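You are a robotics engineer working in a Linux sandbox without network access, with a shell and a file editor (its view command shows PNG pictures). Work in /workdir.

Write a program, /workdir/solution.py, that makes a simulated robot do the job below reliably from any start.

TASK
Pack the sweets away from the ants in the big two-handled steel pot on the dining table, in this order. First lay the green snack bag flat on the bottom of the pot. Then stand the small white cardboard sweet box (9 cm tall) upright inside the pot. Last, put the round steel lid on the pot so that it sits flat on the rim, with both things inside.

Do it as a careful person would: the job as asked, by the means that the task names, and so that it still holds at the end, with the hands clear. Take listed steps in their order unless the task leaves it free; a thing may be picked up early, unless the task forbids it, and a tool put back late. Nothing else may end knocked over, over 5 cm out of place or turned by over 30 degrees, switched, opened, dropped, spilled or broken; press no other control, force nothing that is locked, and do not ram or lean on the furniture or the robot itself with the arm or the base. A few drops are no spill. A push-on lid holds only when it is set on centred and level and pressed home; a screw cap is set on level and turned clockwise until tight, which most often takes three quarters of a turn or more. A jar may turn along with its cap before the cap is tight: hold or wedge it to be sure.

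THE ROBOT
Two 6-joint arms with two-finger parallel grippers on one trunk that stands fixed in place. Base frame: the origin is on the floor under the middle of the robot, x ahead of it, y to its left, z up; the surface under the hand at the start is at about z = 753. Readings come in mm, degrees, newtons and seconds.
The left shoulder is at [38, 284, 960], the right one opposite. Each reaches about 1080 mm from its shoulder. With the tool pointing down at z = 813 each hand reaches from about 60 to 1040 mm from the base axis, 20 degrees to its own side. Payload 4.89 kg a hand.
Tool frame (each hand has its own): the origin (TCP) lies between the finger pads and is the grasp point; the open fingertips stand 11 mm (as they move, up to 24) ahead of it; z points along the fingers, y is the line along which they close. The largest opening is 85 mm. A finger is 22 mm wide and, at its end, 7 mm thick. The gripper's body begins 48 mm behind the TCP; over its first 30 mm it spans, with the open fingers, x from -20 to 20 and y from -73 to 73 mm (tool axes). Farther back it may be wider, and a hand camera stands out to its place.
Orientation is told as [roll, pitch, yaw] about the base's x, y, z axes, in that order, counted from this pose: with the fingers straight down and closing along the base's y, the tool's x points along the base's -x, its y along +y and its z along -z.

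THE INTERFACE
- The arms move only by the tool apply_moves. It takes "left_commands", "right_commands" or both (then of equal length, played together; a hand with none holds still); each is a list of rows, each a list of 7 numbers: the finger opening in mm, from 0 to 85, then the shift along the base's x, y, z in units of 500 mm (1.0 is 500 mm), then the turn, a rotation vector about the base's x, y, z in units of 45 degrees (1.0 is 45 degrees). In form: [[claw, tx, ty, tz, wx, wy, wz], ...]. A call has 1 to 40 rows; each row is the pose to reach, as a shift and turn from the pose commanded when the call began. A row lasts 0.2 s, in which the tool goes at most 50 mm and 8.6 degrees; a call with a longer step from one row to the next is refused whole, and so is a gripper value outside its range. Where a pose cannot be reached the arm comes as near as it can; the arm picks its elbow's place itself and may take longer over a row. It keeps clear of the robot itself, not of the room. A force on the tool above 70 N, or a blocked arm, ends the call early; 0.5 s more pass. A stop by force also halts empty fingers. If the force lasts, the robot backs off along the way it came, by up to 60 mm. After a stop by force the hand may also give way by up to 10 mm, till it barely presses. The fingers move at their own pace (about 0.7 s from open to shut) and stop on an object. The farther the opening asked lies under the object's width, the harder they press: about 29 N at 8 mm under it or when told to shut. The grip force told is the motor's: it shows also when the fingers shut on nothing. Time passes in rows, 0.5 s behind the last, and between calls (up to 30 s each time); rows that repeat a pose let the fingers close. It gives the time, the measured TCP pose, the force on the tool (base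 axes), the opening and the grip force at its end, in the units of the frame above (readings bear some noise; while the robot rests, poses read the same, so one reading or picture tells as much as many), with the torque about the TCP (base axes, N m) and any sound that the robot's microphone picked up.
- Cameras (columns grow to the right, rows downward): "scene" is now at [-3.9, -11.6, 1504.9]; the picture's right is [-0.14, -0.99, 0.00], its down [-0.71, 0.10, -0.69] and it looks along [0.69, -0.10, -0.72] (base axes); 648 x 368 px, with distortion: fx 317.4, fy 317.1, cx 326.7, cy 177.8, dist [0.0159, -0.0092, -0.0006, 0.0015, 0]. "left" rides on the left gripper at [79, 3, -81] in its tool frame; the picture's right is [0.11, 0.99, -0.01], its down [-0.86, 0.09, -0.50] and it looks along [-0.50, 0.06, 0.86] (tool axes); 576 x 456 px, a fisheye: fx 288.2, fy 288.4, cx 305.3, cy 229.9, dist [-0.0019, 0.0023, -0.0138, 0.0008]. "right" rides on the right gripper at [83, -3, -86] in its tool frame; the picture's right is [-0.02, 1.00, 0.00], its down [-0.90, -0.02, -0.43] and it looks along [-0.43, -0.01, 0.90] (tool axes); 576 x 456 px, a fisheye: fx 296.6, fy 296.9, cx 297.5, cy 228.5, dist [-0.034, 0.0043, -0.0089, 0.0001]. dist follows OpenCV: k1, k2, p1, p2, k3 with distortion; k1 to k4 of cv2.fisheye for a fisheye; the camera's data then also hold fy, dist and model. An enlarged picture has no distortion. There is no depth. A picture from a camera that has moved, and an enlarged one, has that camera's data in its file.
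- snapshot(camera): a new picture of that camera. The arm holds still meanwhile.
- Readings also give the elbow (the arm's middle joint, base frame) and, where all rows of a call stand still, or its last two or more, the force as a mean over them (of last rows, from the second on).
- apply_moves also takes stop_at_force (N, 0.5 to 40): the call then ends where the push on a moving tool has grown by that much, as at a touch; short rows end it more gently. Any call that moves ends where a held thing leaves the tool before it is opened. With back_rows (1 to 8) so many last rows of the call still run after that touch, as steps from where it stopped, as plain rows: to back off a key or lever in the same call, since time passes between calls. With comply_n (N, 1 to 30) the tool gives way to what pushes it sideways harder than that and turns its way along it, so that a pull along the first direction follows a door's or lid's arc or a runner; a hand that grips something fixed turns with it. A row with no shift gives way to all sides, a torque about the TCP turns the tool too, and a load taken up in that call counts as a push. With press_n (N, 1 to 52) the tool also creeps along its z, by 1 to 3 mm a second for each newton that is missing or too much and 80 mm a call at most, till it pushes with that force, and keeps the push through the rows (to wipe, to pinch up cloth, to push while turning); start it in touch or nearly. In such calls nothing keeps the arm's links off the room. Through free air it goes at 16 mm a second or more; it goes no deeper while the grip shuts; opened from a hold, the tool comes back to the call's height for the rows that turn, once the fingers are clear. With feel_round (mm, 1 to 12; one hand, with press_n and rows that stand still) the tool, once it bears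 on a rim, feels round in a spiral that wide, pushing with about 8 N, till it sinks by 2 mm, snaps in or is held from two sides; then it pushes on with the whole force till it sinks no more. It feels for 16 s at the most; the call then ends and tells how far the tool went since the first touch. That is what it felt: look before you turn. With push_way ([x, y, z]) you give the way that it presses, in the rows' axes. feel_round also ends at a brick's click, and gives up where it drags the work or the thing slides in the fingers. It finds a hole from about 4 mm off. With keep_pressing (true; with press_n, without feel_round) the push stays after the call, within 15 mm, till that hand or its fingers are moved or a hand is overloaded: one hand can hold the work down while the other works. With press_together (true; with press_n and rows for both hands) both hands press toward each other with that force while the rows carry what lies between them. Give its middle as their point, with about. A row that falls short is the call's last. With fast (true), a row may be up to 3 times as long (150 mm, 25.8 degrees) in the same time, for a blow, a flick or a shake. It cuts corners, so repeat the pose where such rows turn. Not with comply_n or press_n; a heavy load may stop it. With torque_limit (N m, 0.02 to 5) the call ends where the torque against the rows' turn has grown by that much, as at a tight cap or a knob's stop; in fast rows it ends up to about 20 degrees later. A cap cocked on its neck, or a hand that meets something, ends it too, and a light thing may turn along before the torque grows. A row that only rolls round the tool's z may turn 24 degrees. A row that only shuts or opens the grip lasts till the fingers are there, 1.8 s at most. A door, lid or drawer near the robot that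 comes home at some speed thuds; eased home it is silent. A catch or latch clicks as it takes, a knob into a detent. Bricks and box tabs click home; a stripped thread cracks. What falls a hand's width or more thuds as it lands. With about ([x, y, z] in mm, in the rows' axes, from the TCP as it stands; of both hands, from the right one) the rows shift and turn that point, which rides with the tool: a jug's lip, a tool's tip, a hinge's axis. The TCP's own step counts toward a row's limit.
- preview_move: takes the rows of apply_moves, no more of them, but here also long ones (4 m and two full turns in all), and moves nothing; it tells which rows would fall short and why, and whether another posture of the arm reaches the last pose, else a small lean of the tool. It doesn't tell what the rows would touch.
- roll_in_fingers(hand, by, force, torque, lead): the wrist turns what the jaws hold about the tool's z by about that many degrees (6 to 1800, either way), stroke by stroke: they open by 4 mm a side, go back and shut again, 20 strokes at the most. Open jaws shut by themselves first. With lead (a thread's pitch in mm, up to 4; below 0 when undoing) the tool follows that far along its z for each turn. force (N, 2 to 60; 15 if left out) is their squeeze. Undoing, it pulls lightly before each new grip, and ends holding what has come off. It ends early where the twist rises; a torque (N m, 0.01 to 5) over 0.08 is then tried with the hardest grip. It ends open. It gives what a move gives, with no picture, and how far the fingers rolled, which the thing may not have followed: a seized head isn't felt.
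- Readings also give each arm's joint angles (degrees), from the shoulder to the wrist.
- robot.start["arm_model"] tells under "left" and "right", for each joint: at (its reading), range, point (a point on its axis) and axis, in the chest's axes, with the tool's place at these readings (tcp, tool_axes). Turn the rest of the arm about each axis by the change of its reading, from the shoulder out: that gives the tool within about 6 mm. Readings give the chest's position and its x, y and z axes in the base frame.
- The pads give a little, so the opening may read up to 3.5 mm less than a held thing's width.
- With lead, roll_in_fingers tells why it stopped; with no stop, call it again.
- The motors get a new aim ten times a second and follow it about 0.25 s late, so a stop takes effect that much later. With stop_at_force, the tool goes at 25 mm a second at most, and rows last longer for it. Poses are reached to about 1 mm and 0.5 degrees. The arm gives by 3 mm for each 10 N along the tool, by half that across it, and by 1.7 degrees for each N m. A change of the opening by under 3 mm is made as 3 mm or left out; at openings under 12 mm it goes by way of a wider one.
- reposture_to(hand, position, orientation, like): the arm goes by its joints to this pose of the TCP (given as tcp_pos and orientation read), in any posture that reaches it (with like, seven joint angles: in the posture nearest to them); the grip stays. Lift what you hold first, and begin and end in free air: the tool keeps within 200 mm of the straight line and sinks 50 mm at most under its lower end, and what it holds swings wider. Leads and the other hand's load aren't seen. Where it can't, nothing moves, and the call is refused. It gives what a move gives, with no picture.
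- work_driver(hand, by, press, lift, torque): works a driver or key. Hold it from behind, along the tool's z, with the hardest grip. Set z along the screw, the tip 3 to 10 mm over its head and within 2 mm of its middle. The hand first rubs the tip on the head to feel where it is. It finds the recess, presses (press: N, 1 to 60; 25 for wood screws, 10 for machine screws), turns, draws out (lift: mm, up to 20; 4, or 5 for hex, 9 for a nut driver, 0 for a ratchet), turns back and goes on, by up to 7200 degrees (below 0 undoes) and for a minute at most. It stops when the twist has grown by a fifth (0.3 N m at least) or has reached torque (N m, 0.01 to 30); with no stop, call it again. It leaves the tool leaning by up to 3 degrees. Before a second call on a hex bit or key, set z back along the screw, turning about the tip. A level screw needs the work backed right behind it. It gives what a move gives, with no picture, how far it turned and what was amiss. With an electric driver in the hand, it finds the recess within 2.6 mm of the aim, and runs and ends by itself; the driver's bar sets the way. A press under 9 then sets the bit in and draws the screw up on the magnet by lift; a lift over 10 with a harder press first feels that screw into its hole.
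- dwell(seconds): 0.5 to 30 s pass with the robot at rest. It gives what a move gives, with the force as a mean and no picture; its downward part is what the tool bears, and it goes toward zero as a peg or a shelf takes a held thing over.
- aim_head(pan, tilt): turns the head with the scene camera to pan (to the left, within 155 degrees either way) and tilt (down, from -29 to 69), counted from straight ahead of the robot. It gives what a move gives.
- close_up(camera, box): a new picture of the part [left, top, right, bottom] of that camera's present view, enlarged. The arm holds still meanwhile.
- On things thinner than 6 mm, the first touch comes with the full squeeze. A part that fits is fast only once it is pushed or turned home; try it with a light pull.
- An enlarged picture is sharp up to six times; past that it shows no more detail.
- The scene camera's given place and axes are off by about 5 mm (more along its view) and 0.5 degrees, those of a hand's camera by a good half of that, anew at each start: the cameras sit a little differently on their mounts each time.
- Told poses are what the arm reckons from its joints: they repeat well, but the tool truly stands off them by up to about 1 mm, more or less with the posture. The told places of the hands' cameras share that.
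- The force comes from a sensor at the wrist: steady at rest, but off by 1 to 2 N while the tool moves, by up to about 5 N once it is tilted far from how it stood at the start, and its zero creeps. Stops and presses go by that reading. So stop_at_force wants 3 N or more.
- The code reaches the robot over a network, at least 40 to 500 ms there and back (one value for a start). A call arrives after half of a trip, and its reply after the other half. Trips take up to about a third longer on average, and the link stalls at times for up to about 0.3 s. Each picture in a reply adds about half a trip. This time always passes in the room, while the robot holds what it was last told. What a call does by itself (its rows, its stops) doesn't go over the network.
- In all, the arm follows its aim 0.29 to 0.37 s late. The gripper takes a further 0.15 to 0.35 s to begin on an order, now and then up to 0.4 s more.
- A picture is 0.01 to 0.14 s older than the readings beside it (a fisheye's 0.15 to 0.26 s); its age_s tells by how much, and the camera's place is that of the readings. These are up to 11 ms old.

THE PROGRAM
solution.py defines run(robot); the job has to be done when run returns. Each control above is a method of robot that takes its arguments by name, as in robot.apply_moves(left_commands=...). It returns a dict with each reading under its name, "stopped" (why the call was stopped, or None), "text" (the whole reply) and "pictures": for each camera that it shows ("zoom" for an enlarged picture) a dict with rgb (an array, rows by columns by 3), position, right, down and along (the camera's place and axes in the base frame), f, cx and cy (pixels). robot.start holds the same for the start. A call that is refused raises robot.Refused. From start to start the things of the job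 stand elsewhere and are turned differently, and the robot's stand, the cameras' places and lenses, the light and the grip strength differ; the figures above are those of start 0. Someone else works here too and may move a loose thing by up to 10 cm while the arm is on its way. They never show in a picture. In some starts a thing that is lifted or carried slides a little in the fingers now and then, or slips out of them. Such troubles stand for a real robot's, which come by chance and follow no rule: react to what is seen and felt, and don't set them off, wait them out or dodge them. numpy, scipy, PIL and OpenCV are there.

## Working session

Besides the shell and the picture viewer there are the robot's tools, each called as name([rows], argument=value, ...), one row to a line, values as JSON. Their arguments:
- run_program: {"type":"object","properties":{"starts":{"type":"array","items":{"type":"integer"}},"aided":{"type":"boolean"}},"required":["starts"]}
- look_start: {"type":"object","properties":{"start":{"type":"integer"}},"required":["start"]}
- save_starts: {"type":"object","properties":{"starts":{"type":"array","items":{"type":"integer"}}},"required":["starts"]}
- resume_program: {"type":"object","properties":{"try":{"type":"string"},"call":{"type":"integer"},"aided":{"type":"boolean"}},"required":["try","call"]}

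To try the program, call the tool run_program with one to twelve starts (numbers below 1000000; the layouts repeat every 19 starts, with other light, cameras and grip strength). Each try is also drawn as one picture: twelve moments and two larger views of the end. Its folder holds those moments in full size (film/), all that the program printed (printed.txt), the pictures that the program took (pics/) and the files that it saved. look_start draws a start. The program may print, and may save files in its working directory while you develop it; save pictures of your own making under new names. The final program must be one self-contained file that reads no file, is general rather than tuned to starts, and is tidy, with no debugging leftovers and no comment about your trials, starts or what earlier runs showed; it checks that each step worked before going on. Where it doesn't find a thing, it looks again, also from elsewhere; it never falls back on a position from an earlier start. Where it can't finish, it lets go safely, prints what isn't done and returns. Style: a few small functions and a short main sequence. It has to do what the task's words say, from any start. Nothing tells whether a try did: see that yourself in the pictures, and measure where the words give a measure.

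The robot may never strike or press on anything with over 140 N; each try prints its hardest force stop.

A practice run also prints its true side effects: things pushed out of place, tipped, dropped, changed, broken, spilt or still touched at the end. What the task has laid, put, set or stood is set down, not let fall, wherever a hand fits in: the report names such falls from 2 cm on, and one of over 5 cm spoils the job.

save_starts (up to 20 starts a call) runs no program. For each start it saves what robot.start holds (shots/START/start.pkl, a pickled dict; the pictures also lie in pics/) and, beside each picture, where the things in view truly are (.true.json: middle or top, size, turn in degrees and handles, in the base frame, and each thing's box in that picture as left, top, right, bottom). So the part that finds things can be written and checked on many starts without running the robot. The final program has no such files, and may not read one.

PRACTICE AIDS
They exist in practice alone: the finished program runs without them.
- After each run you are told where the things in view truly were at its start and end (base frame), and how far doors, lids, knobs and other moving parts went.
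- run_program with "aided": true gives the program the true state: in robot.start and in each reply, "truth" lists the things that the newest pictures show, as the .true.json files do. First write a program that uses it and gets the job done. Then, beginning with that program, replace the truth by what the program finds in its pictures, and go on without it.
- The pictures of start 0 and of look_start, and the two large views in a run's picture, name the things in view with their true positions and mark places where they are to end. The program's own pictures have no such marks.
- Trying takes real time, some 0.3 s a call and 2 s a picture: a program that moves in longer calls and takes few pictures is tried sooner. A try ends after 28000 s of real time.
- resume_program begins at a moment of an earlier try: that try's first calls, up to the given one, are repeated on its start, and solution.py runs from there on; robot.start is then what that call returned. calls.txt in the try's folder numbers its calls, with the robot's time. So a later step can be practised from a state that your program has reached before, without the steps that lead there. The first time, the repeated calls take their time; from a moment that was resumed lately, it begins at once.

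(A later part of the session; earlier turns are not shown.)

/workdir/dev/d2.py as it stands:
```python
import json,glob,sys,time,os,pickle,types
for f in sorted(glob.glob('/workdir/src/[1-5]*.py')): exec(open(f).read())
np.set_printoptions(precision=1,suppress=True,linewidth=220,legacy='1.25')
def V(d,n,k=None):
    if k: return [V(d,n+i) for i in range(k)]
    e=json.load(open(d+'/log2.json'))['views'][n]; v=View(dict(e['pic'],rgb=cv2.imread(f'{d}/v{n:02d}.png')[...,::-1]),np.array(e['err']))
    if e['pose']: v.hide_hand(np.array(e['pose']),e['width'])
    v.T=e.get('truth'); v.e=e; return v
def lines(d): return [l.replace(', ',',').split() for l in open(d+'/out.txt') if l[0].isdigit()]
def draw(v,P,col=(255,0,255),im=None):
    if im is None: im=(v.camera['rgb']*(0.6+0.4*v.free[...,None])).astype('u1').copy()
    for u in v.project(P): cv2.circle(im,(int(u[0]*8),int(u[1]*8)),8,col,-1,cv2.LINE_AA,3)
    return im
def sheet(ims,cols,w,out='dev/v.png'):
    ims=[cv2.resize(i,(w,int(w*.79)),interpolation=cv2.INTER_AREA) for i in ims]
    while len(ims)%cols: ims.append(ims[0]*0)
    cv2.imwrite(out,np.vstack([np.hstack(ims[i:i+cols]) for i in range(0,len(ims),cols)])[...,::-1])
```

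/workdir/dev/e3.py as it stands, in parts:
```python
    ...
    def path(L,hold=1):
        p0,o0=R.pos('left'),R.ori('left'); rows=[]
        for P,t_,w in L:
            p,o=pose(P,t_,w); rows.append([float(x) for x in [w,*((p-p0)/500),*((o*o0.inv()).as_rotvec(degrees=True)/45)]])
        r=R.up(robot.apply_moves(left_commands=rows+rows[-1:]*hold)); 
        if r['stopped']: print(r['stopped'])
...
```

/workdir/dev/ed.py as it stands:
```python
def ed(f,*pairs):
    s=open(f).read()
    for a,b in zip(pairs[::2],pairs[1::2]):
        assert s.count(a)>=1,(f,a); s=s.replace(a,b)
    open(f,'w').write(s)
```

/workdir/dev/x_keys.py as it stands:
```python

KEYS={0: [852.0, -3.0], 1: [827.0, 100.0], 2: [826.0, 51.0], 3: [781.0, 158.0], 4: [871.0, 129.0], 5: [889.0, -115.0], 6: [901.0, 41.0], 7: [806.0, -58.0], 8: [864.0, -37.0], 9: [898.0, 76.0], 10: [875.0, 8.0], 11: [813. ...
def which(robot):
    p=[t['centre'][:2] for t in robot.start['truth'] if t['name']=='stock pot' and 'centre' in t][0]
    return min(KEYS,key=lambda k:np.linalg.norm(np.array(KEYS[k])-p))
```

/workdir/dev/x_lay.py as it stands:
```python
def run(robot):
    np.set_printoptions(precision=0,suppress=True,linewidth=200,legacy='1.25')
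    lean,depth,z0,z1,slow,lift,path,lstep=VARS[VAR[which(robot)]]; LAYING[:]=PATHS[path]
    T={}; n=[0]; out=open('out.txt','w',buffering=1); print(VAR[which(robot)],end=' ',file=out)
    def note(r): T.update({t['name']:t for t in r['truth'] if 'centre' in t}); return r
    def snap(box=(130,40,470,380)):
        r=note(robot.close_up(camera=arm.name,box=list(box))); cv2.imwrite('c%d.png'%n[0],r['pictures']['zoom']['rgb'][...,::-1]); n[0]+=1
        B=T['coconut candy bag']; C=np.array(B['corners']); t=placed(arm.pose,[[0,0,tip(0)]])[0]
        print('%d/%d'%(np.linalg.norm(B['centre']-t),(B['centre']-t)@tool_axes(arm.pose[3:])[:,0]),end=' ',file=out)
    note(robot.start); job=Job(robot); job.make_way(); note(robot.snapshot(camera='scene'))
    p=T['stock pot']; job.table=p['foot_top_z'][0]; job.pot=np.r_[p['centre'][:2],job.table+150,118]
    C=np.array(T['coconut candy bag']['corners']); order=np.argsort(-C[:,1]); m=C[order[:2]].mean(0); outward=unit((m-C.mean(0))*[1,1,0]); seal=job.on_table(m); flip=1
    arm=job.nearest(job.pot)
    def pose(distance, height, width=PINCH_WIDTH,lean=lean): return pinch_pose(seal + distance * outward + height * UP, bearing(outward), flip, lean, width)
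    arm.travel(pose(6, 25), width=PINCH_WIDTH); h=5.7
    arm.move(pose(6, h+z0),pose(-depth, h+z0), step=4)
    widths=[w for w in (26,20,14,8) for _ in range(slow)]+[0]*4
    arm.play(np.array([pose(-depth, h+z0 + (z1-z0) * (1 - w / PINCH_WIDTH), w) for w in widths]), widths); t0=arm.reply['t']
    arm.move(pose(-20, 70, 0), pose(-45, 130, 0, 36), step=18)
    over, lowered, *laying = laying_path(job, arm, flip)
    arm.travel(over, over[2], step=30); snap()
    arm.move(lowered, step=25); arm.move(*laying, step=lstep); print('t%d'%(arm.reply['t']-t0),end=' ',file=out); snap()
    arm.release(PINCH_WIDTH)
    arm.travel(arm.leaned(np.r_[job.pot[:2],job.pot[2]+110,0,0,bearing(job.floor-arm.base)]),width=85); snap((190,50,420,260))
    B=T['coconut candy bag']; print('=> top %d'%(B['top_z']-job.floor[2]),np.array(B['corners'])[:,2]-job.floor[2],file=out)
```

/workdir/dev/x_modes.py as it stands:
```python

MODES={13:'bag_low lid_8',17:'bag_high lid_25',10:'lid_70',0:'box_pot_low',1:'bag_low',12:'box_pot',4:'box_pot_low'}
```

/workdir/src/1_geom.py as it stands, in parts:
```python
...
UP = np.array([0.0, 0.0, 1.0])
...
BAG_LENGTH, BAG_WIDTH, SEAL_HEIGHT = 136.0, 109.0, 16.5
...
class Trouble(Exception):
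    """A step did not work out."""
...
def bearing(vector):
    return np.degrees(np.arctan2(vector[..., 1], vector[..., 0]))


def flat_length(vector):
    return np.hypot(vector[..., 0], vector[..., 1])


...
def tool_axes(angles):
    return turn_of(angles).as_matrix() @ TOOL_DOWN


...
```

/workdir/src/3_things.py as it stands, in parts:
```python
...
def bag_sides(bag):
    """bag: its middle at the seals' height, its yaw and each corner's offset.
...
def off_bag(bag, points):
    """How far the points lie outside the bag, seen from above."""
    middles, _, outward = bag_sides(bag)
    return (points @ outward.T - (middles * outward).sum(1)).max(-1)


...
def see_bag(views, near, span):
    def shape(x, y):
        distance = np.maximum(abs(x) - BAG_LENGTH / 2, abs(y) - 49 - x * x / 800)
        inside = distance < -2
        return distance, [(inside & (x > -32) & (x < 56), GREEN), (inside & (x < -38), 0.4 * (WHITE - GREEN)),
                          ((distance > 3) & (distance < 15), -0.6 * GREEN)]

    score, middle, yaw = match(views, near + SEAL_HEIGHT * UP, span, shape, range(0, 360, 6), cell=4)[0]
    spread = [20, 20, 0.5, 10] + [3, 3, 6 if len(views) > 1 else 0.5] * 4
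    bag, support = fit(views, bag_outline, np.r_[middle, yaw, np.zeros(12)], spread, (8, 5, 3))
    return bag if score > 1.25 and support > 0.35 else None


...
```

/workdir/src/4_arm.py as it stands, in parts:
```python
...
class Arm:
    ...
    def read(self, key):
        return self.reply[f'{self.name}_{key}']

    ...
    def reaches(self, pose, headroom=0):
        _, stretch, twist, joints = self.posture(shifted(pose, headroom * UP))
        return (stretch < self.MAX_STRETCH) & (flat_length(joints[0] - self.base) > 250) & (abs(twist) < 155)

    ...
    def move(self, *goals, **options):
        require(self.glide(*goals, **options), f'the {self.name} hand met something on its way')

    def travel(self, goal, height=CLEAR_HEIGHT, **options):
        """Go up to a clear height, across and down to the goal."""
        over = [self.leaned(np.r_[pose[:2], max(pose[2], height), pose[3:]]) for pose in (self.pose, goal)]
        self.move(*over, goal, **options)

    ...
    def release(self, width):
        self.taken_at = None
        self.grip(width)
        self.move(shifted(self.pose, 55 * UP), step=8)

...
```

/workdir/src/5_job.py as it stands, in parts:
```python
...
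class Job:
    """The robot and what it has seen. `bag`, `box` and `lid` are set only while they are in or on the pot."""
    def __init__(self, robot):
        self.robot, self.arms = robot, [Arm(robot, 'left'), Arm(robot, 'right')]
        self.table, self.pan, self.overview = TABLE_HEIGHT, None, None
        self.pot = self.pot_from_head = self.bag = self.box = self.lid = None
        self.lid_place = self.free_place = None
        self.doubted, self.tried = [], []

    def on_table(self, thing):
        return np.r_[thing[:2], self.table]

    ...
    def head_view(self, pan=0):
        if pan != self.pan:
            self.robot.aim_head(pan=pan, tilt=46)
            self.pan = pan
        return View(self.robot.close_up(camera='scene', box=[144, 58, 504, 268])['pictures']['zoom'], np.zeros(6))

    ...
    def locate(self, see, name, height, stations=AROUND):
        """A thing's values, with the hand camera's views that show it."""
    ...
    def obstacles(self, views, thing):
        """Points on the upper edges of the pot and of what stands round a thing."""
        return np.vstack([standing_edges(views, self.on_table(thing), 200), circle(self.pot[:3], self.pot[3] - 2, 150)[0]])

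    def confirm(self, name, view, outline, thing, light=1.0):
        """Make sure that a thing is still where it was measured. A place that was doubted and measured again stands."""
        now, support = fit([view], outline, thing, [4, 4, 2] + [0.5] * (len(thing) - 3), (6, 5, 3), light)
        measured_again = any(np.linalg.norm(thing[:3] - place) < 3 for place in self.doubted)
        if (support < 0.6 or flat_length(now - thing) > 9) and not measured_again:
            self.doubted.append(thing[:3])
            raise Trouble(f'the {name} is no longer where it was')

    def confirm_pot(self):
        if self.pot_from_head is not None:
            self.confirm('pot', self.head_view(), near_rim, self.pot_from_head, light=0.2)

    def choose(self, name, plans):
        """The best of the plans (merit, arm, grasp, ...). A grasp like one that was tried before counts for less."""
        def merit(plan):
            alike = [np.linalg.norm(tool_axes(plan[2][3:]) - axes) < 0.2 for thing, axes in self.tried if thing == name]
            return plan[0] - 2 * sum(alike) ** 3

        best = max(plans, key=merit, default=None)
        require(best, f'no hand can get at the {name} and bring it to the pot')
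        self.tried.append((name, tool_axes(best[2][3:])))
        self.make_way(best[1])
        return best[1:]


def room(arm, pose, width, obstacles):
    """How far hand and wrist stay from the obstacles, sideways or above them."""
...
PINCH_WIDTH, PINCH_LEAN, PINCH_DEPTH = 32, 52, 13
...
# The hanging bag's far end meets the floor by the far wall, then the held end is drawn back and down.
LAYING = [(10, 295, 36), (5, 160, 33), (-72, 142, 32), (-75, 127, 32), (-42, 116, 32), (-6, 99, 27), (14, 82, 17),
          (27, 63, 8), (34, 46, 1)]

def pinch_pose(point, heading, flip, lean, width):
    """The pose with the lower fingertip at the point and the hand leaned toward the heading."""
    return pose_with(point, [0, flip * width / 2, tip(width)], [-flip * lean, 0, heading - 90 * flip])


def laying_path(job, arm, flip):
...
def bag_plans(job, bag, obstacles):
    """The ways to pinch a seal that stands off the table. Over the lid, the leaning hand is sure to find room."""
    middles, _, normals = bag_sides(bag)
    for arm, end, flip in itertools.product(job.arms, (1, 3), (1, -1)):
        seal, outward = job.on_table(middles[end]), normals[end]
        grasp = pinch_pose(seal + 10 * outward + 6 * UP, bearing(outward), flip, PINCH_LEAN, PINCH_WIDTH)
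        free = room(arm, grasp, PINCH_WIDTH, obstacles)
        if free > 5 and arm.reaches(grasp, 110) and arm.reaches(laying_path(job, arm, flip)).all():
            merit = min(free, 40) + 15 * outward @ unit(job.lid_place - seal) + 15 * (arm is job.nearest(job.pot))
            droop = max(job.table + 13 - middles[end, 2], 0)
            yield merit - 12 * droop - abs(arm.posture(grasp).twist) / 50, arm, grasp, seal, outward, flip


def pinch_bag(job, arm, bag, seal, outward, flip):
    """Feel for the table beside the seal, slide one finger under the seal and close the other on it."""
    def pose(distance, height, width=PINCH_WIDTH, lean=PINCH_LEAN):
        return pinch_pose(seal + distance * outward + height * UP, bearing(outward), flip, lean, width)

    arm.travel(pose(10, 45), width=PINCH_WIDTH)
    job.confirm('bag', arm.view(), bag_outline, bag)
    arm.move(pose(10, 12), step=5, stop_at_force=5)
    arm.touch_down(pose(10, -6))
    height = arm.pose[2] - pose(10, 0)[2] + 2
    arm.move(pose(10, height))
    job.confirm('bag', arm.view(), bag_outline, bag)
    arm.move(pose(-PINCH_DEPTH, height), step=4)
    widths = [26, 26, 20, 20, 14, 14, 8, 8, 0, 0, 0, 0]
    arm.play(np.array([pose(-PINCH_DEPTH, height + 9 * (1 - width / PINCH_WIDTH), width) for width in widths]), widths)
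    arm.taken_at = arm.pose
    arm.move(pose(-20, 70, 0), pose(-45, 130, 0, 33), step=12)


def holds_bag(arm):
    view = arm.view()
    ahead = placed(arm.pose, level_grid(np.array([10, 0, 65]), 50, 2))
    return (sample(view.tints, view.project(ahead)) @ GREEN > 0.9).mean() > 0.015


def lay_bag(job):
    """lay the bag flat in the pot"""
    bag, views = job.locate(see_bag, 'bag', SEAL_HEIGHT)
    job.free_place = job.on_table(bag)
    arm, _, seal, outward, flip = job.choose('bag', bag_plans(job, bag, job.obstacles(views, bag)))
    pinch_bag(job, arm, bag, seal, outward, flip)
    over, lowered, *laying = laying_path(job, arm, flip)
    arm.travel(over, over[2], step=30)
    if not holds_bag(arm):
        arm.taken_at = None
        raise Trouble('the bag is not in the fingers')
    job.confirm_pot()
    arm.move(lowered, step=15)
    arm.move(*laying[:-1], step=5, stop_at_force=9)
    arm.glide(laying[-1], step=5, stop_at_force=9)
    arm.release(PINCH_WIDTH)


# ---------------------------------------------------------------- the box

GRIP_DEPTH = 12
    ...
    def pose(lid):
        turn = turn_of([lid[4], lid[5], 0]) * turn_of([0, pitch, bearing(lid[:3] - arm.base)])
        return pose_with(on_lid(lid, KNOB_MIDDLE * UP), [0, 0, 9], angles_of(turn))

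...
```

run_program(starts=[38,39,41,42,45,46,48,49,50,53,44,56], aided=true)

```text
start 38: the program ran to its end; ended at 45 s after 16 calls; force stops 0; side effects: none; picture: runs/026_start38/film.png
truly, at the start (base frame, mm): coconut candy bag middle [526.0, -121.0, 767.0]; sweet box middle [564.0, -243.0, 798.0], turned -96.0 degrees; pot lid middle [572.0, 138.0, 774.0], turned 72.0 degrees; stock pot middle [852.0, -3.0, 828.0], turned 73.0 degrees; vitamin tub middle [742.0, -351.0, 931.0], turned 133.0 degrees; tea box middle [492.0, -390.0, 795.0], turned 57.0 degrees; milk powder tin middle [746.0, -354.0, 831.0], turned 132.0 degrees; small glass middle [483.0, -463.0, 796.0], turned 76.0 degrees
truly, at the end (base frame, mm): coconut candy bag middle [859.0, -13.0, 771.0]; stock pot top [852.0, -3.0, 758.0], turned 73.0 degrees; sweet box middle [564.0, -243.0, 798.0], turned -96.0 degrees; pot lid middle [572.0, 138.0, 774.0], turned 72.0 degrees; stock pot middle [852.0, -3.0, 828.0], turned 73.0 degrees; tea glass middle [793.0, -218.0, 808.0], turned 101.0 degrees; vitamin tub middle [742.0, -351.0, 931.0], turned 133.0 degrees; milk powder tin middle [746.0, -354.0, 831.0], turned 132.0 degrees; china spoon middle [1042.0, -253.0, 759.0], turned -29.0 degrees; rice tub middle [1225.0, 23.0, 801.0], turned 99.0 degrees

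start 39: the program ran to its end; ended at 41 s after 16 calls; force stops 0; side effects: none; picture: runs/026_start39/film.png
truly, at the start (base frame, mm): coconut candy bag middle [521.0, -56.0, 770.0]; sweet box middle [508.0, -229.0, 798.0], turned 106.0 degrees; pot lid middle [558.0, 191.0, 778.0], turned 83.0 degrees; stock pot middle [827.0, 100.0, 831.0], turned 105.0 degrees; vitamin tub middle [672.0, -245.0, 933.0], turned 105.0 degrees; milk powder tin middle [673.0, -250.0, 835.0], turned 105.0 degrees; tea glass middle [760.0, -123.0, 811.0], turned 82.0 degrees; tea box middle [507.0, -334.0, 796.0], turned 103.0 degrees
truly, at the end (base frame, mm): coconut candy bag middle [845.0, 108.0, 775.0]; stock pot top [827.0, 100.0, 761.0], turned 105.0 degrees; sweet box middle [508.0, -229.0, 798.0], turned 106.0 degrees; pot lid middle [558.0, 191.0, 778.0], turned 83.0 degrees; stock pot middle [827.0, 100.0, 831.0], turned 105.0 degrees; tea glass middle [760.0, -123.0, 811.0], turned 82.0 degrees; vitamin tub middle [672.0, -245.0, 933.0], turned 105.0 degrees; tea box middle [507.0, -334.0, 796.0], turned 103.0 degrees; milk powder tin middle [673.0, -250.0, 835.0], turned 105.0 degrees; small glass middle [565.0, -402.0, 799.0], turned 53.0 degrees; omelette plate middle [927.0, -245.0, 769.0], turned 95.0 degrees; rice tub middle [1202.0, 157.0, 806.0], turned 104.0 degrees

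start 41: the program ran to its end; ended at 45 s after 16 calls; force stops 0; side effects: none; picture: runs/026_start41/film.png
truly, at the start (base frame, mm): coconut candy bag middle [479.0, -9.0, 770.0]; sweet box middle [458.0, -116.0, 799.0], turned 163.0 degrees; pot lid middle [507.0, 264.0, 778.0], turned 95.0 degrees; stock pot middle [781.0, 158.0, 831.0], turned 99.0 degrees; vitamin tub middle [638.0, -179.0, 928.0], turned 145.0 degrees; milk powder tin middle [642.0, -182.0, 833.0], turned 144.0 degrees; tea box middle [471.0, -284.0, 796.0], turned 112.0 degrees; small glass middle [477.0, -353.0, 799.0], turned 83.0 degrees; tea glass middle [739.0, -69.0, 811.0], turned 82.0 degrees
truly, at the end (base frame, mm): coconut candy bag middle [797.0, 154.0, 775.0]; stock pot top [781.0, 158.0, 761.0], turned 99.0 degrees; sweet box middle [458.0, -116.0, 799.0], turned 163.0 degrees; pot lid middle [507.0, 264.0, 778.0], turned 95.0 degrees; stock pot middle [781.0, 158.0, 831.0], turned 99.0 degrees; tea glass middle [739.0, -69.0, 811.0], turned 82.0 degrees; vitamin tub middle [638.0, -179.0, 928.0], turned 145.0 degrees; milk powder tin middle [642.0, -182.0, 833.0], turned 144.0 degrees; small glass middle [477.0, -353.0, 799.0], turned 83.0 degrees; rice tub middle [1157.0, 216.0, 809.0], turned 105.0 degrees; tea box middle [471.0, -284.0, 796.0], turned 112.0 degrees; omelette plate middle [889.0, -191.0, 769.0], turned 96.0 degrees

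start 42: the program ran to its end; ended at 43 s after 16 calls; force stops 0; side effects: none; picture: runs/026_start42/film.png
truly, at the start (base frame, mm): coconut candy bag middle [577.0, -40.0, 757.0]; sweet box middle [564.0, -182.0, 785.0], turned 115.0 degrees; pot lid middle [587.0, 220.0, 765.0], turned 94.0 degrees; stock pot middle [871.0, 129.0, 818.0], turned 104.0 degrees; vitamin tub middle [722.0, -255.0, 918.0], turned 85.0 degrees; milk powder tin middle [722.0, -260.0, 820.0], turned 85.0 degrees; tea box middle [570.0, -316.0, 783.0], turned 104.0 degrees; small glass middle [578.0, -384.0, 786.0], turned 84.0 degrees; tea glass middle [873.0, -109.0, 798.0], turned 108.0 degrees
truly, at the end (base frame, mm): coconut candy bag middle [880.0, 113.0, 764.0]; stock pot top [871.0, 129.0, 748.0], turned 104.0 degrees; sweet box middle [564.0, -182.0, 785.0], turned 115.0 degrees; pot lid middle [587.0, 220.0, 765.0], turned 94.0 degrees; stock pot middle [871.0, 129.0, 818.0], turned 104.0 degrees; tea glass middle [873.0, -109.0, 798.0], turned 108.0 degrees; vitamin tub middle [722.0, -255.0, 918.0], turned 85.0 degrees; rice tub middle [1252.0, 192.0, 796.0], turned 106.0 degrees; omelette plate middle [988.0, -218.0, 757.0], turned 97.0 degrees; small glass middle [578.0, -384.0, 786.0], turned 84.0 degrees

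start 45: the program ran to its end; ended at 40 s after 16 calls; force stops 0; side effects: none; picture: runs/026_start45/film.png
truly, at the start (base frame, mm): coconut candy bag middle [484.0, -205.0, 770.0]; sweet box middle [460.0, -342.0, 800.0], turned -74.0 degrees; pot lid middle [531.0, 47.0, 778.0], turned 79.0 degrees; stock pot middle [806.0, -58.0, 831.0], turned 98.0 degrees; vitamin tub middle [594.0, -426.0, 936.0], turned 138.0 degrees; milk powder tin middle [598.0, -429.0, 836.0], turned 138.0 degrees; tea box middle [450.0, -483.0, 798.0], turned 94.0 degrees; tea glass middle [761.0, -313.0, 811.0], turned 125.0 degrees; small glass middle [476.0, -548.0, 799.0], turned 107.0 degrees
truly, at the end (base frame, mm): coconut candy bag middle [823.0, -53.0, 776.0]; stock pot top [806.0, -58.0, 761.0], turned 98.0 degrees; sweet box middle [460.0, -342.0, 800.0], turned -74.0 degrees; pot lid middle [531.0, 47.0, 778.0], turned 79.0 degrees; stock pot middle [806.0, -58.0, 831.0], turned 98.0 degrees; tea glass middle [761.0, -313.0, 811.0], turned 125.0 degrees; rice tub middle [1176.0, -29.0, 805.0], turned 101.0 degrees; vitamin tub middle [594.0, -426.0, 936.0], turned 138.0 degrees; omelette plate middle [879.0, -416.0, 770.0], turned 92.0 degrees

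start 46: the program ran to its end; ended at 41 s after 16 calls; force stops 0; side effects: none; picture: runs/026_start46/film.png
truly, at the start (base frame, mm): coconut candy bag middle [550.0, -181.0, 757.0]; sweet box middle [522.0, -331.0, 787.0], turned -94.0 degrees; pot lid middle [580.0, 76.0, 764.0], turned 78.0 degrees; stock pot middle [864.0, -37.0, 818.0], turned 110.0 degrees; vitamin tub middle [724.0, -416.0, 926.0], turned 138.0 degrees; tea box middle [527.0, -451.0, 784.0], turned 98.0 degrees; milk powder tin middle [728.0, -419.0, 825.0], turned 138.0 degrees; tea glass middle [768.0, -282.0, 798.0], turned 107.0 degrees; small glass middle [530.0, -525.0, 786.0], turned 80.0 degrees
truly, at the end (base frame, mm): coconut candy bag middle [880.0, -38.0, 762.0]; stock pot top [864.0, -37.0, 748.0], turned 110.0 degrees; sweet box middle [522.0, -331.0, 787.0], turned -94.0 degrees; pot lid middle [580.0, 76.0, 764.0], turned 78.0 degrees; stock pot middle [864.0, -37.0, 818.0], turned 110.0 degrees; tea glass middle [768.0, -282.0, 798.0], turned 107.0 degrees; vitamin tub middle [724.0, -416.0, 926.0], turned 138.0 degrees; rice tub middle [1238.0, 8.0, 793.0], turned 102.0 degrees; omelette plate middle [949.0, -384.0, 756.0], turned 93.0 degrees; milk powder tin middle [728.0, -419.0, 825.0], turned 138.0 degrees

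start 48: the program ran to its end; ended at 41 s after 16 calls; force stops 0; side effects: none; picture: runs/026_start48/film.png
truly, at the start (base frame, mm): coconut candy bag middle [573.0, -169.0, 755.0]; sweet box middle [686.0, -242.0, 783.0], turned -155.0 degrees; pot lid middle [605.0, 99.0, 763.0], turned 107.0 degrees; stock pot middle [875.0, 8.0, 816.0], turned 103.0 degrees; vitamin tub middle [817.0, -376.0, 916.0], turned 137.0 degrees; tea box middle [569.0, -447.0, 781.0], turned 106.0 degrees; tea glass middle [796.0, -231.0, 796.0], turned 138.0 degrees
truly, at the end (base frame, mm): coconut candy bag middle [883.0, 20.0, 762.0]; stock pot top [875.0, 8.0, 746.0], turned 103.0 degrees; sweet box middle [686.0, -242.0, 783.0], turned -155.0 degrees; pot lid middle [605.0, 99.0, 763.0], turned 107.0 degrees; stock pot middle [875.0, 8.0, 816.0], turned 103.0 degrees; tea glass middle [796.0, -231.0, 796.0], turned 138.0 degrees; vitamin tub middle [817.0, -376.0, 916.0], turned 137.0 degrees; tea box middle [569.0, -447.0, 781.0], turned 106.0 degrees; milk powder tin middle [820.0, -379.0, 819.0], turned 137.0 degrees; rice tub middle [1246.0, 69.0, 792.0], turned 107.0 degrees; small glass middle [595.0, -513.0, 784.0], turned 94.0 degrees; omelette plate middle [986.0, -343.0, 755.0], turned 98.0 degrees

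start 49: the program ran to its end; ended at 38 s after 16 calls; force stops 0; side effects: none; picture: runs/026_start49/film.png
truly, at the start (base frame, mm): coconut candy bag middle [483.0, -240.0, 770.0]; sweet box middle [519.0, -444.0, 801.0], turned 101.0 degrees; pot lid middle [552.0, 5.0, 777.0], turned 90.0 degrees; stock pot middle [813.0, -151.0, 831.0], turned 94.0 degrees; vitamin tub middle [654.0, -500.0, 932.0], turned 41.0 degrees; milk powder tin middle [650.0, -503.0, 834.0], turned 40.0 degrees; tea box middle [415.0, -511.0, 798.0], turned 87.0 degrees
truly, at the end (base frame, mm): coconut candy bag middle [819.0, -156.0, 774.0]; stock pot top [813.0, -151.0, 761.0], turned 94.0 degrees; sweet box middle [519.0, -444.0, 801.0], turned 101.0 degrees; pot lid middle [552.0, 5.0, 777.0], turned 90.0 degrees; stock pot middle [813.0, -151.0, 831.0], turned 94.0 degrees; tea glass middle [752.0, -364.0, 811.0], turned 68.0 degrees; vitamin tub middle [654.0, -500.0, 932.0], turned 41.0 degrees; milk powder tin middle [650.0, -503.0, 834.0], turned 40.0 degrees; omelette plate middle [848.0, -500.0, 770.0], turned 85.0 degrees; rice tub middle [1192.0, -155.0, 805.0], turned 94.0 degrees

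start 50: the program ran to its end; ended at 45 s after 16 calls; force stops 0; side effects: none; picture: runs/026_start50/film.png
truly, at the start (base frame, mm): coconut candy bag middle [502.0, -108.0, 757.0]; sweet box middle [528.0, -318.0, 785.0], turned 65.0 degrees; pot lid middle [526.0, 144.0, 764.0], turned 96.0 degrees; stock pot middle [800.0, 57.0, 818.0], turned 77.0 degrees; vitamin tub middle [658.0, -333.0, 919.0], turned 73.0 degrees; milk powder tin middle [656.0, -338.0, 821.0], turned 72.0 degrees; tea glass middle [773.0, -177.0, 798.0], turned 98.0 degrees; tea box middle [488.0, -388.0, 782.0], turned 98.0 degrees; small glass middle [542.0, -442.0, 785.0], turned 33.0 degrees; omelette plate middle [898.0, -277.0, 757.0], turned 91.0 degrees
truly, at the end (base frame, mm): coconut candy bag middle [820.0, 57.0, 762.0]; stock pot top [800.0, 57.0, 748.0], turned 77.0 degrees; sweet box middle [528.0, -318.0, 785.0], turned 65.0 degrees; pot lid middle [526.0, 144.0, 764.0], turned 96.0 degrees; stock pot middle [800.0, 57.0, 818.0], turned 77.0 degrees; tea glass middle [773.0, -177.0, 798.0], turned 98.0 degrees; vitamin tub middle [658.0, -333.0, 919.0], turned 73.0 degrees; tea box middle [488.0, -388.0, 782.0], turned 98.0 degrees; small glass middle [542.0, -442.0, 785.0], turned 33.0 degrees; omelette plate middle [898.0, -277.0, 757.0], turned 91.0 degrees; rice tub middle [1181.0, 113.0, 791.0], turned 105.0 degrees

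start 53: the program ran to its end; ended at 45 s after 16 calls; force stops 0; side effects: none; picture: runs/026_start53/film.png
truly, at the start (base frame, mm): coconut candy bag middle [554.0, -130.0, 759.0]; sweet box middle [569.0, -303.0, 789.0], turned -141.0 degrees; pot lid middle [592.0, 121.0, 767.0], turned 86.0 degrees; stock pot middle [850.0, 25.0, 820.0], turned 100.0 degrees; vitamin tub middle [710.0, -345.0, 922.0], turned 62.0 degrees; milk powder tin middle [708.0, -350.0, 824.0], turned 62.0 degrees; tea box middle [542.0, -405.0, 787.0], turned 109.0 degrees; small glass middle [574.0, -473.0, 788.0], turned 80.0 degrees; tea glass middle [825.0, -220.0, 800.0], turned 90.0 degrees
truly, at the end (base frame, mm): coconut candy bag middle [867.0, 23.0, 764.0]; stock pot top [850.0, 25.0, 750.0], turned 100.0 degrees; sweet box middle [569.0, -303.0, 789.0], turned -141.0 degrees; pot lid middle [592.0, 121.0, 767.0], turned 86.0 degrees; stock pot middle [850.0, 25.0, 820.0], turned 100.0 degrees; tea glass middle [825.0, -220.0, 800.0], turned 90.0 degrees; vitamin tub middle [710.0, -345.0, 922.0], turned 62.0 degrees; tea box middle [542.0, -405.0, 787.0], turned 109.0 degrees; small glass middle [574.0, -473.0, 788.0], turned 80.0 degrees; milk powder tin middle [708.0, -350.0, 824.0], turned 62.0 degrees; omelette plate middle [960.0, -320.0, 757.0], turned 95.0 degrees; rice tub middle [1236.0, 82.0, 794.0], turned 104.0 degrees

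start 44: the program ran to its end; ended at 43 s after 16 calls; force stops 0; side effects: none; picture: runs/026_start44/film.png
truly, at the start (base frame, mm): coconut candy bag middle [592.0, -93.0, 765.0]; sweet box middle [602.0, -301.0, 796.0], turned 155.0 degrees; pot lid middle [644.0, 152.0, 773.0], turned 108.0 degrees; stock pot middle [901.0, 41.0, 826.0], turned 74.0 degrees; vitamin tub middle [725.0, -321.0, 924.0], turned 88.0 degrees; tea box middle [556.0, -370.0, 794.0], turned 94.0 degrees; milk powder tin middle [724.0, -326.0, 828.0], turned 88.0 degrees; small glass middle [562.0, -436.0, 794.0], turned 78.0 degrees; tea glass middle [823.0, -242.0, 806.0], turned 114.0 degrees
truly, at the end (base frame, mm): coconut candy bag middle [915.0, 45.0, 771.0]; stock pot top [901.0, 41.0, 756.0], turned 74.0 degrees; sweet box middle [602.0, -301.0, 796.0], turned 155.0 degrees; pot lid middle [644.0, 152.0, 773.0], turned 108.0 degrees; stock pot middle [901.0, 41.0, 826.0], turned 74.0 degrees; tea glass middle [823.0, -242.0, 806.0], turned 114.0 degrees; vitamin tub middle [725.0, -321.0, 924.0], turned 88.0 degrees; small glass middle [562.0, -436.0, 794.0], turned 78.0 degrees; tea box middle [556.0, -370.0, 794.0], turned 94.0 degrees; rice tub middle [1286.0, 76.0, 803.0], turned 101.0 degrees; milk powder tin middle [724.0, -326.0, 828.0], turned 88.0 degrees

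start 56: the program ran to its end; ended at 44 s after 16 calls; force stops 0; side effects: none; picture: runs/026_start56/film.png
truly, at the start (base frame, mm): coconut candy bag middle [616.0, 7.0, 769.0]; sweet box middle [672.0, -122.0, 797.0], turned 56.0 degrees; pot lid middle [648.0, 254.0, 776.0], turned 85.0 degrees; stock pot middle [910.0, 166.0, 830.0], turned 101.0 degrees; vitamin tub middle [806.0, -220.0, 938.0], turned 137.0 degrees; tea box middle [608.0, -261.0, 795.0], turned 158.0 degrees; small glass middle [613.0, -338.0, 798.0], turned 83.0 degrees; milk powder tin middle [810.0, -223.0, 836.0], turned 137.0 degrees; tea glass middle [873.0, -55.0, 810.0], turned 105.0 degrees
truly, at the end (base frame, mm): coconut candy bag middle [915.0, 185.0, 776.0]; stock pot top [910.0, 166.0, 760.0], turned 101.0 degrees; sweet box middle [672.0, -122.0, 797.0], turned 56.0 degrees; pot lid middle [648.0, 254.0, 776.0], turned 85.0 degrees; stock pot middle [910.0, 166.0, 830.0], turned 101.0 degrees; tea glass middle [873.0, -55.0, 810.0], turned 105.0 degrees; vitamin tub middle [806.0, -220.0, 938.0], turned 137.0 degrees; china spoon middle [1143.0, -62.0, 761.0], turned -41.0 degrees; milk powder tin middle [810.0, -223.0, 836.0], turned 137.0 degrees; omelette plate middle [1025.0, -177.0, 768.0], turned 96.0 degrees; rice tub middle [1295.0, 228.0, 803.0], turned 105.0 degrees
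```

```bash
cd /workdir && grep "" runs/026*/out.txt
```

```text
runs/026_start38/out.txt:C 50/9 t16 46/14 218/41 => top 37 [11. 13. 11. 31.]
runs/026_start39/out.txt:C 56/0 t14 55/0 217/-13 => top 28 [18. 17. 17. 17.]
runs/026_start41/out.txt:C 53/5 t16 55/7 217/-16 => top 28 [22. 17. 20. 15.]
runs/026_start42/out.txt:C 54/3 t15 48/15 215/-4 => top 36 [29. 13. 14. 25.]
runs/026_start44/out.txt:C 53/0 t15 51/5 218/56 => top 29 [23. 26. 17. 17.]
runs/026_start45/out.txt:C 54/0 t15 53/-4 216/-16 => top 28 [20. 23. 17. 18.]
runs/026_start46/out.txt:C 54/4 t15 56/1 217/20 => top 28 [23. 16. 17. 17.]
runs/026_start48/out.txt:C 53/0 t15 47/-5 216/55 => top 35 [27. 29. 15. 14.]
runs/026_start49/out.txt:C 54/4 t14 42/2 218/-3 => top 38 [12.  8. 12.  8.]
runs/026_start50/out.txt:C 53/4 t16 51/3 217/-18 => top 28 [17. 17. 17. 13.]
runs/026_start53/out.txt:C 56/12 t15 55/7 217/17 => top 28 [19. 17. 17. 18.]
runs/026_start56/out.txt:C 55/-4 t16 51/-15 216/42 => top 40 [30. 29. 12. 12.]
```

```bash
cd /workdir && cp -r src dev/src_v3 && python - <<'E'
import sys,re; sys.path.insert(0,'dev')
from ed import ed
s=open('src/5_job.py').read()
a=s.index('def holds_bag'); b=s.index('# ---------------------------------------------------------------- the box')
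s=s[:a]+'''def lay_bag(job):
    """lay the bag flat in the pot"""
    bag, views = job.locate(see_bag, 'bag', SEAL_HEIGHT)
    if job.free_place is None:
        job.free_place = job.on_table(bag)
    arm, _, seal, outward, flip = job.choose('bag', bag_plans(job, bag, job.obstacles(views, bag)))
    over, lowered, *laying = laying_path(job, arm, flip)
    pinch_bag(job, arm, bag, seal, outward, flip)
    arm.travel(over, over[2], step=30)
    view = job.head_view()
    if see_bag([view], job.on_table(bag), 40) is not None:
        arm.taken_at = None
        raise Trouble('the bag stayed on the table')
    job.confirm_pot(view)
    arm.move(lowered, step=25)
    arm.move(*laying, step=12)
    arm.release(PINCH_WIDTH)


'''+s[b:]
a=s.index('LAYING = '); b=s.index('def pinch_pose')
s=s[:a]+'''LAYING = [(10, 295, 36), (0, 165, 35), (-65, 146, 34), (-66, 137, 34), (-32, 126, 34), (0, 113, 30), (20, 96, 18),
          (30, 72, 8), (35, 49, 1)]


'''+s[b:]
open('src/5_job.py','w').write(s)
ed('src/5_job.py','''    def confirm_pot(self):
        if self.pot_from_head is not None:
            self.confirm('pot', self.head_view(), near_rim''','''    def confirm_pot(self, head_view):
        if self.pot_from_head is not None:
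            self.confirm('pot', head_view, near_rim''','job.confirm_pot()','job.confirm_pot(job.head_view())',
'self.doubted, self.tried = [], []','self.doubted, self.tried = [], collections.defaultdict(list)',
"for thing, axes in self.tried if thing == name]","for axes in self.tried[name]]",
"self.tried.append((name, tool_axes(best[2][3:])))","self.tried[name].append(tool_axes(best[2][3:]))",
'''slide one finger under the seal and close the other on it."""''','''slide one finger under the seal (deeper at each new try) and close on it."""''',
'''    arm.move(pose(-PINCH_DEPTH, height), step=4)
''','''    depth = PINCH_DEPTH + 5 * min(len(job.tried['bag']) - 1, 3)
    arm.move(pose(-depth, height), step=4)
''','pose(-PINCH_DEPTH, height + 9','pose(-depth, height + 9','pose(-45, 130, 0, 33), step=12)','pose(-45, 130, 0, 36), step=18)')
ed('src/3_things.py','''    spread = [20, 20, 0.5, 10] + [3, 3, 6 if len(views) > 1 else 0.5] * 4
''','''    if score < 1.25:
        return None
    spread = [20, 20, 0.5, 10] + [3, 3, 6 if len(views) > 1 else 0.5] * 4
''','return bag if score > 1.25 and support > 0.35 else None','return bag if support > 0.35 else None')
E
cat > dev/t7.py <<'E'
exec(open('/workdir/dev/d2.py').read())
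d='runs/022_start58'
st=pickle.load(open(sorted(glob.glob('shots/*1/start.pkl'))[0],'rb'))
job=Job(types.SimpleNamespace(start=st)); job.table=756.8; job.pot=np.array([827,100,906.8,118]); job.lid_place=np.array([558,191,756.])
for n in (22,30):
    vs=V(d,n,4); bag=see_bag(vs,np.array([510,-30,job.table]),130); ob=job.obstacles(vs,bag)
    near=ob[flat_length(ob-bag[:3])<170]; print(len(ob),near[::6][:40].astype(int).tolist())
    middles,_,normals=bag_sides(bag)
    for arm,end,flip in itertools.product(job.arms,(1,3),(1,-1)):
        seal,outward=job.on_table(middles[end]),normals[end]
        g=pinch_pose(seal+10*outward+6*UP,bearing(outward),flip,PINCH_LEAN,PINCH_WIDTH)
        print(arm.name,end,flip,round(room(arm,g,32,ob)),arm.reaches(g,110),arm.reaches(laying_path(job,arm,flip)).all())
t=time.process_time(); see_bag([V(d,48)],np.array([510,-30,job.table]),40); print(time.process_time()-t)
E
python dev/t7.py
```

```text
271 [[501, -198, 840], [536, 21, 816]]
left 1 1 1 True True
left 1 -1 1 True True
left 3 1 2 True True
left 3 -1 2 False True
right 1 1 1 False True
right 1 -1 1 True True
right 3 1 2 True True
right 3 -1 2 True True
273 [[501, -198, 840]]
left 1 1 1 True True
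left 1 -1 1 True True
left 3 1 119 True True
left 3 -1 65 False True
right 1 1 1 False True
right 1 -1 1 True True
right 3 1 62 True True
right 3 -1 62 True True
0.146530426
```

```bash
cd /workdir && python - <<'E'
import sys,re; sys.path.insert(0,'dev')
from ed import ed
ed('src/5_job.py','''    middles, _, normals = bag_sides(bag)
    for arm, end''','''    middles, _, normals = bag_sides(bag)
    obstacles = obstacles[off_bag(bag, obstacles) > 5]
    for arm, end''')
E
sh dev/mk.sh dev/trace.py dev/x_keys.py dev/x_modes.py dev/x_force.py
```

```text
1033 solution.py
```

run_program(starts=[51,55,48,57,58,50,61], aided=true)

```text
start 51: the program ran to its end; ended at 317 s after 152 calls; force stops 0; side effects: none; picture: runs/027_start51/film.png
truly, at the start (base frame, mm): coconut candy bag middle [497.0, -225.0, 755.0]; sweet box middle [453.0, -391.0, 785.0], turned 154.0 degrees; pot lid middle [557.0, 28.0, 762.0], turned 105.0 degrees; stock pot middle [809.0, -72.0, 816.0], turned 84.0 degrees; vitamin tub middle [684.0, -399.0, 919.0], turned 99.0 degrees; milk powder tin middle [685.0, -404.0, 820.0], turned 99.0 degrees; tea box middle [463.0, -503.0, 783.0], turned 94.0 degrees; tea glass middle [777.0, -321.0, 796.0], turned 85.0 degrees; small glass middle [490.0, -570.0, 783.0], turned 80.0 degrees
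truly, at the end (base frame, mm): coconut candy bag middle [786.0, -46.0, 771.0]; sweet box middle [453.0, -391.0, 785.0], turned 154.0 degrees; pot lid middle [557.0, 28.0, 762.0], turned 105.0 degrees; stock pot middle [809.0, -72.0, 816.0], turned 84.0 degrees; vitamin tub middle [684.0, -399.0, 919.0], turned 99.0 degrees; tea box middle [463.0, -503.0, 783.0], turned 94.0 degrees; small glass middle [490.0, -570.0, 783.0], turned 80.0 degrees; milk powder tin middle [685.0, -404.0, 820.0], turned 99.0 degrees
FORCE bag_low
Trouble: forced drop.
Trouble: the bag was not found.
Not done: lay the bag flat in the pot; stand the box upright in the pot; put the lid flat on the pot's rim

start 55: the program ran to its end; ended at 354 s after 161 calls; force stops 0; side effects: none; picture: runs/027_start55/film.png
truly, at the start (base frame, mm): coconut candy bag middle [476.0, -202.0, 766.0]; sweet box middle [821.0, -282.0, 795.0], turned -131.0 degrees; pot lid middle [545.0, 57.0, 774.0], turned 96.0 degrees; stock pot middle [802.0, -86.0, 827.0], turned 102.0 degrees; vitamin tub middle [643.0, -442.0, 925.0], turned 89.0 degrees; milk powder tin middle [642.0, -447.0, 829.0], turned 89.0 degrees; tea glass middle [688.0, -323.0, 807.0], turned 39.0 degrees; tea box middle [441.0, -466.0, 793.0], turned 63.0 degrees; small glass middle [466.0, -543.0, 795.0], turned 69.0 degrees
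truly, at the end (base frame, mm): pot lid middle [802.0, -86.0, 924.0], turned 74.0 degrees; stock pot middle [802.0, -86.0, 827.0], turned 102.0 degrees; vitamin tub middle [643.0, -442.0, 925.0], turned 89.0 degrees; tea box middle [441.0, -466.0, 793.0], turned 63.0 degrees; small glass middle [466.0, -543.0, 795.0], turned 69.0 degrees; milk powder tin middle [642.0, -447.0, 829.0], turned 89.0 degrees
FORCE bag_high
Trouble: forced drop.
Trouble: the load slipped out of the fingers.
FORCE lid_25
Trouble: forced drop.
Done.

start 48: the program ran to its end; ended at 355 s after 163 calls; force stops 0; side effects: none; picture: runs/027_start48/film.png
truly, at the start (base frame, mm): coconut candy bag middle [573.0, -169.0, 755.0]; sweet box middle [686.0, -242.0, 783.0], turned -155.0 degrees; pot lid middle [605.0, 99.0, 763.0], turned 107.0 degrees; stock pot middle [875.0, 8.0, 816.0], turned 103.0 degrees; vitamin tub middle [817.0, -376.0, 916.0], turned 137.0 degrees; tea box middle [569.0, -447.0, 781.0], turned 106.0 degrees; tea glass middle [796.0, -231.0, 796.0], turned 138.0 degrees
truly, at the end (base frame, mm): pot lid middle [877.0, 7.0, 913.0], turned 110.0 degrees; stock pot middle [875.0, 8.0, 816.0], turned 103.0 degrees; tea box middle [569.0, -447.0, 781.0], turned 106.0 degrees; small glass middle [595.0, -513.0, 784.0], turned 94.0 degrees
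Trouble: the load slipped out of the fingers.
FORCE lid_70
Trouble: forced drop.
Done.

start 57: the program ran to its end; ended at 262 s after 117 calls; force stops 0; side effects: gum box was dropped, not set down; sweet box was let fall 5 cm into its place; picture: runs/027_start57/film.png
truly, at the start (base frame, mm): coconut candy bag middle [526.0, -121.0, 767.0]; sweet box middle [564.0, -243.0, 798.0], turned -96.0 degrees; pot lid middle [572.0, 138.0, 774.0], turned 72.0 degrees; stock pot middle [852.0, -3.0, 828.0], turned 73.0 degrees; vitamin tub middle [743.0, -350.0, 931.0], turned 133.0 degrees; milk powder tin middle [746.0, -354.0, 831.0], turned 132.0 degrees; tea glass middle [793.0, -217.0, 808.0], turned 101.0 degrees; tea box middle [492.0, -390.0, 795.0], turned 57.0 degrees; small glass middle [483.0, -463.0, 796.0], turned 76.0 degrees; omelette plate middle [900.0, -388.0, 765.0], turned 30.0 degrees
truly, at the end (base frame, mm): pot lid middle [853.0, -3.0, 925.0], turned 52.0 degrees; stock pot middle [852.0, -3.0, 828.0], turned 73.0 degrees; small glass middle [483.0, -463.0, 796.0], turned 76.0 degrees; tea box middle [492.0, -390.0, 795.0], turned 57.0 degrees; vitamin tub middle [743.0, -350.0, 931.0], turned 133.0 degrees
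FORCE box_pot_low
Trouble: forced drop.
Done.

start 58: the program ran to its end; ended at 766 s after 327 calls; force stops 0; side effects: none; picture: runs/027_start58/film.png
truly, at the start (base frame, mm): coconut candy bag middle [521.0, -56.0, 770.0]; sweet box middle [508.0, -229.0, 798.0], turned 106.0 degrees; pot lid middle [558.0, 191.0, 778.0], turned 83.0 degrees; stock pot middle [827.0, 100.0, 831.0], turned 105.0 degrees; vitamin tub middle [672.0, -245.0, 933.0], turned 105.0 degrees; milk powder tin middle [673.0, -250.0, 835.0], turned 105.0 degrees; tea box middle [507.0, -334.0, 796.0], turned 103.0 degrees; tea glass middle [760.0, -123.0, 811.0], turned 82.0 degrees
truly, at the end (base frame, mm): coconut candy bag middle [795.0, 100.0, 792.0]; sweet box middle [508.0, -229.0, 798.0], turned 106.0 degrees; pot lid middle [558.0, 191.0, 778.0], turned 83.0 degrees; stock pot middle [831.0, 99.0, 831.0], turned 105.0 degrees; tea box middle [507.0, -334.0, 796.0], turned 103.0 degrees; small glass middle [565.0, -402.0, 799.0], turned 53.0 degrees; vitamin tub middle [672.0, -245.0, 933.0], turned 105.0 degrees
FORCE bag_low
Trouble: forced drop.
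Trouble: the bag stayed on the table.
Trouble: the bag stayed on the table.
Trouble: the bag stayed on the table.
Trouble: the load slipped out of the fingers.
Trouble: the bag stayed on the table.
Trouble: the bag stayed on the table.
Trouble: the bag was not found.
Not done: lay the bag flat in the pot; stand the box upright in the pot; put the lid flat on the pot's rim

start 50: the program ran to its end; ended at 464 s after 177 calls; force stops 0; side effects: gum box tipped; gum box was dropped, not set down; sweet box was let fall 20 cm into its place; picture: runs/027_start50/film.png
truly, at the start (base frame, mm): coconut candy bag middle [502.0, -108.0, 757.0]; sweet box middle [528.0, -318.0, 785.0], turned 65.0 degrees; pot lid middle [526.0, 144.0, 764.0], turned 96.0 degrees; stock pot middle [800.0, 57.0, 818.0], turned 77.0 degrees; vitamin tub middle [658.0, -333.0, 919.0], turned 73.0 degrees; milk powder tin middle [656.0, -338.0, 821.0], turned 72.0 degrees; tea glass middle [773.0, -177.0, 798.0], turned 98.0 degrees; tea box middle [488.0, -388.0, 782.0], turned 98.0 degrees; small glass middle [542.0, -442.0, 785.0], turned 33.0 degrees; omelette plate middle [898.0, -277.0, 757.0], turned 91.0 degrees
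truly, at the end (base frame, mm): coconut candy bag middle [795.0, 93.0, 766.0]; stock pot top [800.0, 57.0, 748.0], turned 77.0 degrees; sweet box middle [856.0, 25.0, 763.0], turned -35.0 degrees; pot lid middle [526.0, 144.0, 764.0], turned 96.0 degrees; stock pot middle [800.0, 57.0, 818.0], turned 77.0 degrees; vitamin tub middle [658.0, -333.0, 919.0], turned 73.0 degrees; tea box middle [488.0, -388.0, 782.0], turned 98.0 degrees; small glass middle [542.0, -442.0, 785.0], turned 33.0 degrees
FORCE box_pot
Trouble: forced drop.
Trouble: no hand can get at the box and bring it to the pot.
Trouble: no hand can get at the box and bring it to the pot.
Trouble: no hand can get at the box and bring it to the pot.
Trouble: no hand can get at the box and bring it to the pot.
Trouble: no hand can get at the box and bring it to the pot.
Trouble: no hand can get at the box and bring it to the pot.
Trouble: no hand can get at the box and bring it to the pot.
Trouble: no hand can get at the box and bring it to the pot.
Trouble: no hand can get at the box and bring it to the pot.
Trouble: no hand can get at the box and bring it to the pot.
Trouble: no hand can get at the box and bring it to the pot.
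Not done: stand the box upright in the pot; put the lid flat on the pot's rim

start 61: the program ran to its end; ended at 642 s after 275 calls; force stops 0; side effects: gum box tipped; picture: runs/027_start61/film.png
truly, at the start (base frame, mm): coconut candy bag middle [577.0, -40.0, 757.0]; sweet box middle [564.0, -182.0, 785.0], turned 115.0 degrees; pot lid middle [587.0, 220.0, 765.0], turned 94.0 degrees; stock pot middle [871.0, 129.0, 818.0], turned 104.0 degrees; vitamin tub middle [722.0, -255.0, 918.0], turned 85.0 degrees; tea box middle [570.0, -316.0, 783.0], turned 104.0 degrees; milk powder tin middle [722.0, -260.0, 820.0], turned 85.0 degrees; small glass middle [578.0, -384.0, 786.0], turned 84.0 degrees; tea glass middle [873.0, -109.0, 798.0], turned 108.0 degrees
truly, at the end (base frame, mm): coconut candy bag middle [879.0, 134.0, 764.0]; stock pot top [871.0, 129.0, 748.0], turned 104.0 degrees; sweet box middle [806.0, -163.0, 757.0], turned -62.0 degrees; pot lid middle [587.0, 220.0, 765.0], turned 94.0 degrees; stock pot middle [871.0, 129.0, 818.0], turned 104.0 degrees; small glass middle [578.0, -384.0, 786.0], turned 84.0 degrees
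Trouble: the load slipped out of the fingers.
Trouble: no hand can get at the box and bring it to the pot.
Trouble: no hand can get at the box and bring it to the pot.
Trouble: no hand can get at the box and bring it to the pot.
Trouble: no hand can get at the box and bring it to the pot.
Trouble: no hand can get at the box and bring it to the pot.
Trouble: no hand can get at the box and bring it to the pot.
Trouble: no hand can get at the box and bring it to the pot.
Trouble: no hand can get at the box and bring it to the pot.
Trouble: no hand can get at the box and bring it to the pot.
Trouble: no hand can get at the box and bring it to the pot.
Trouble: no hand can get at the box and bring it to the pot.
Not done: stand the box upright in the pot; put the lid flat on the pot's rim
```

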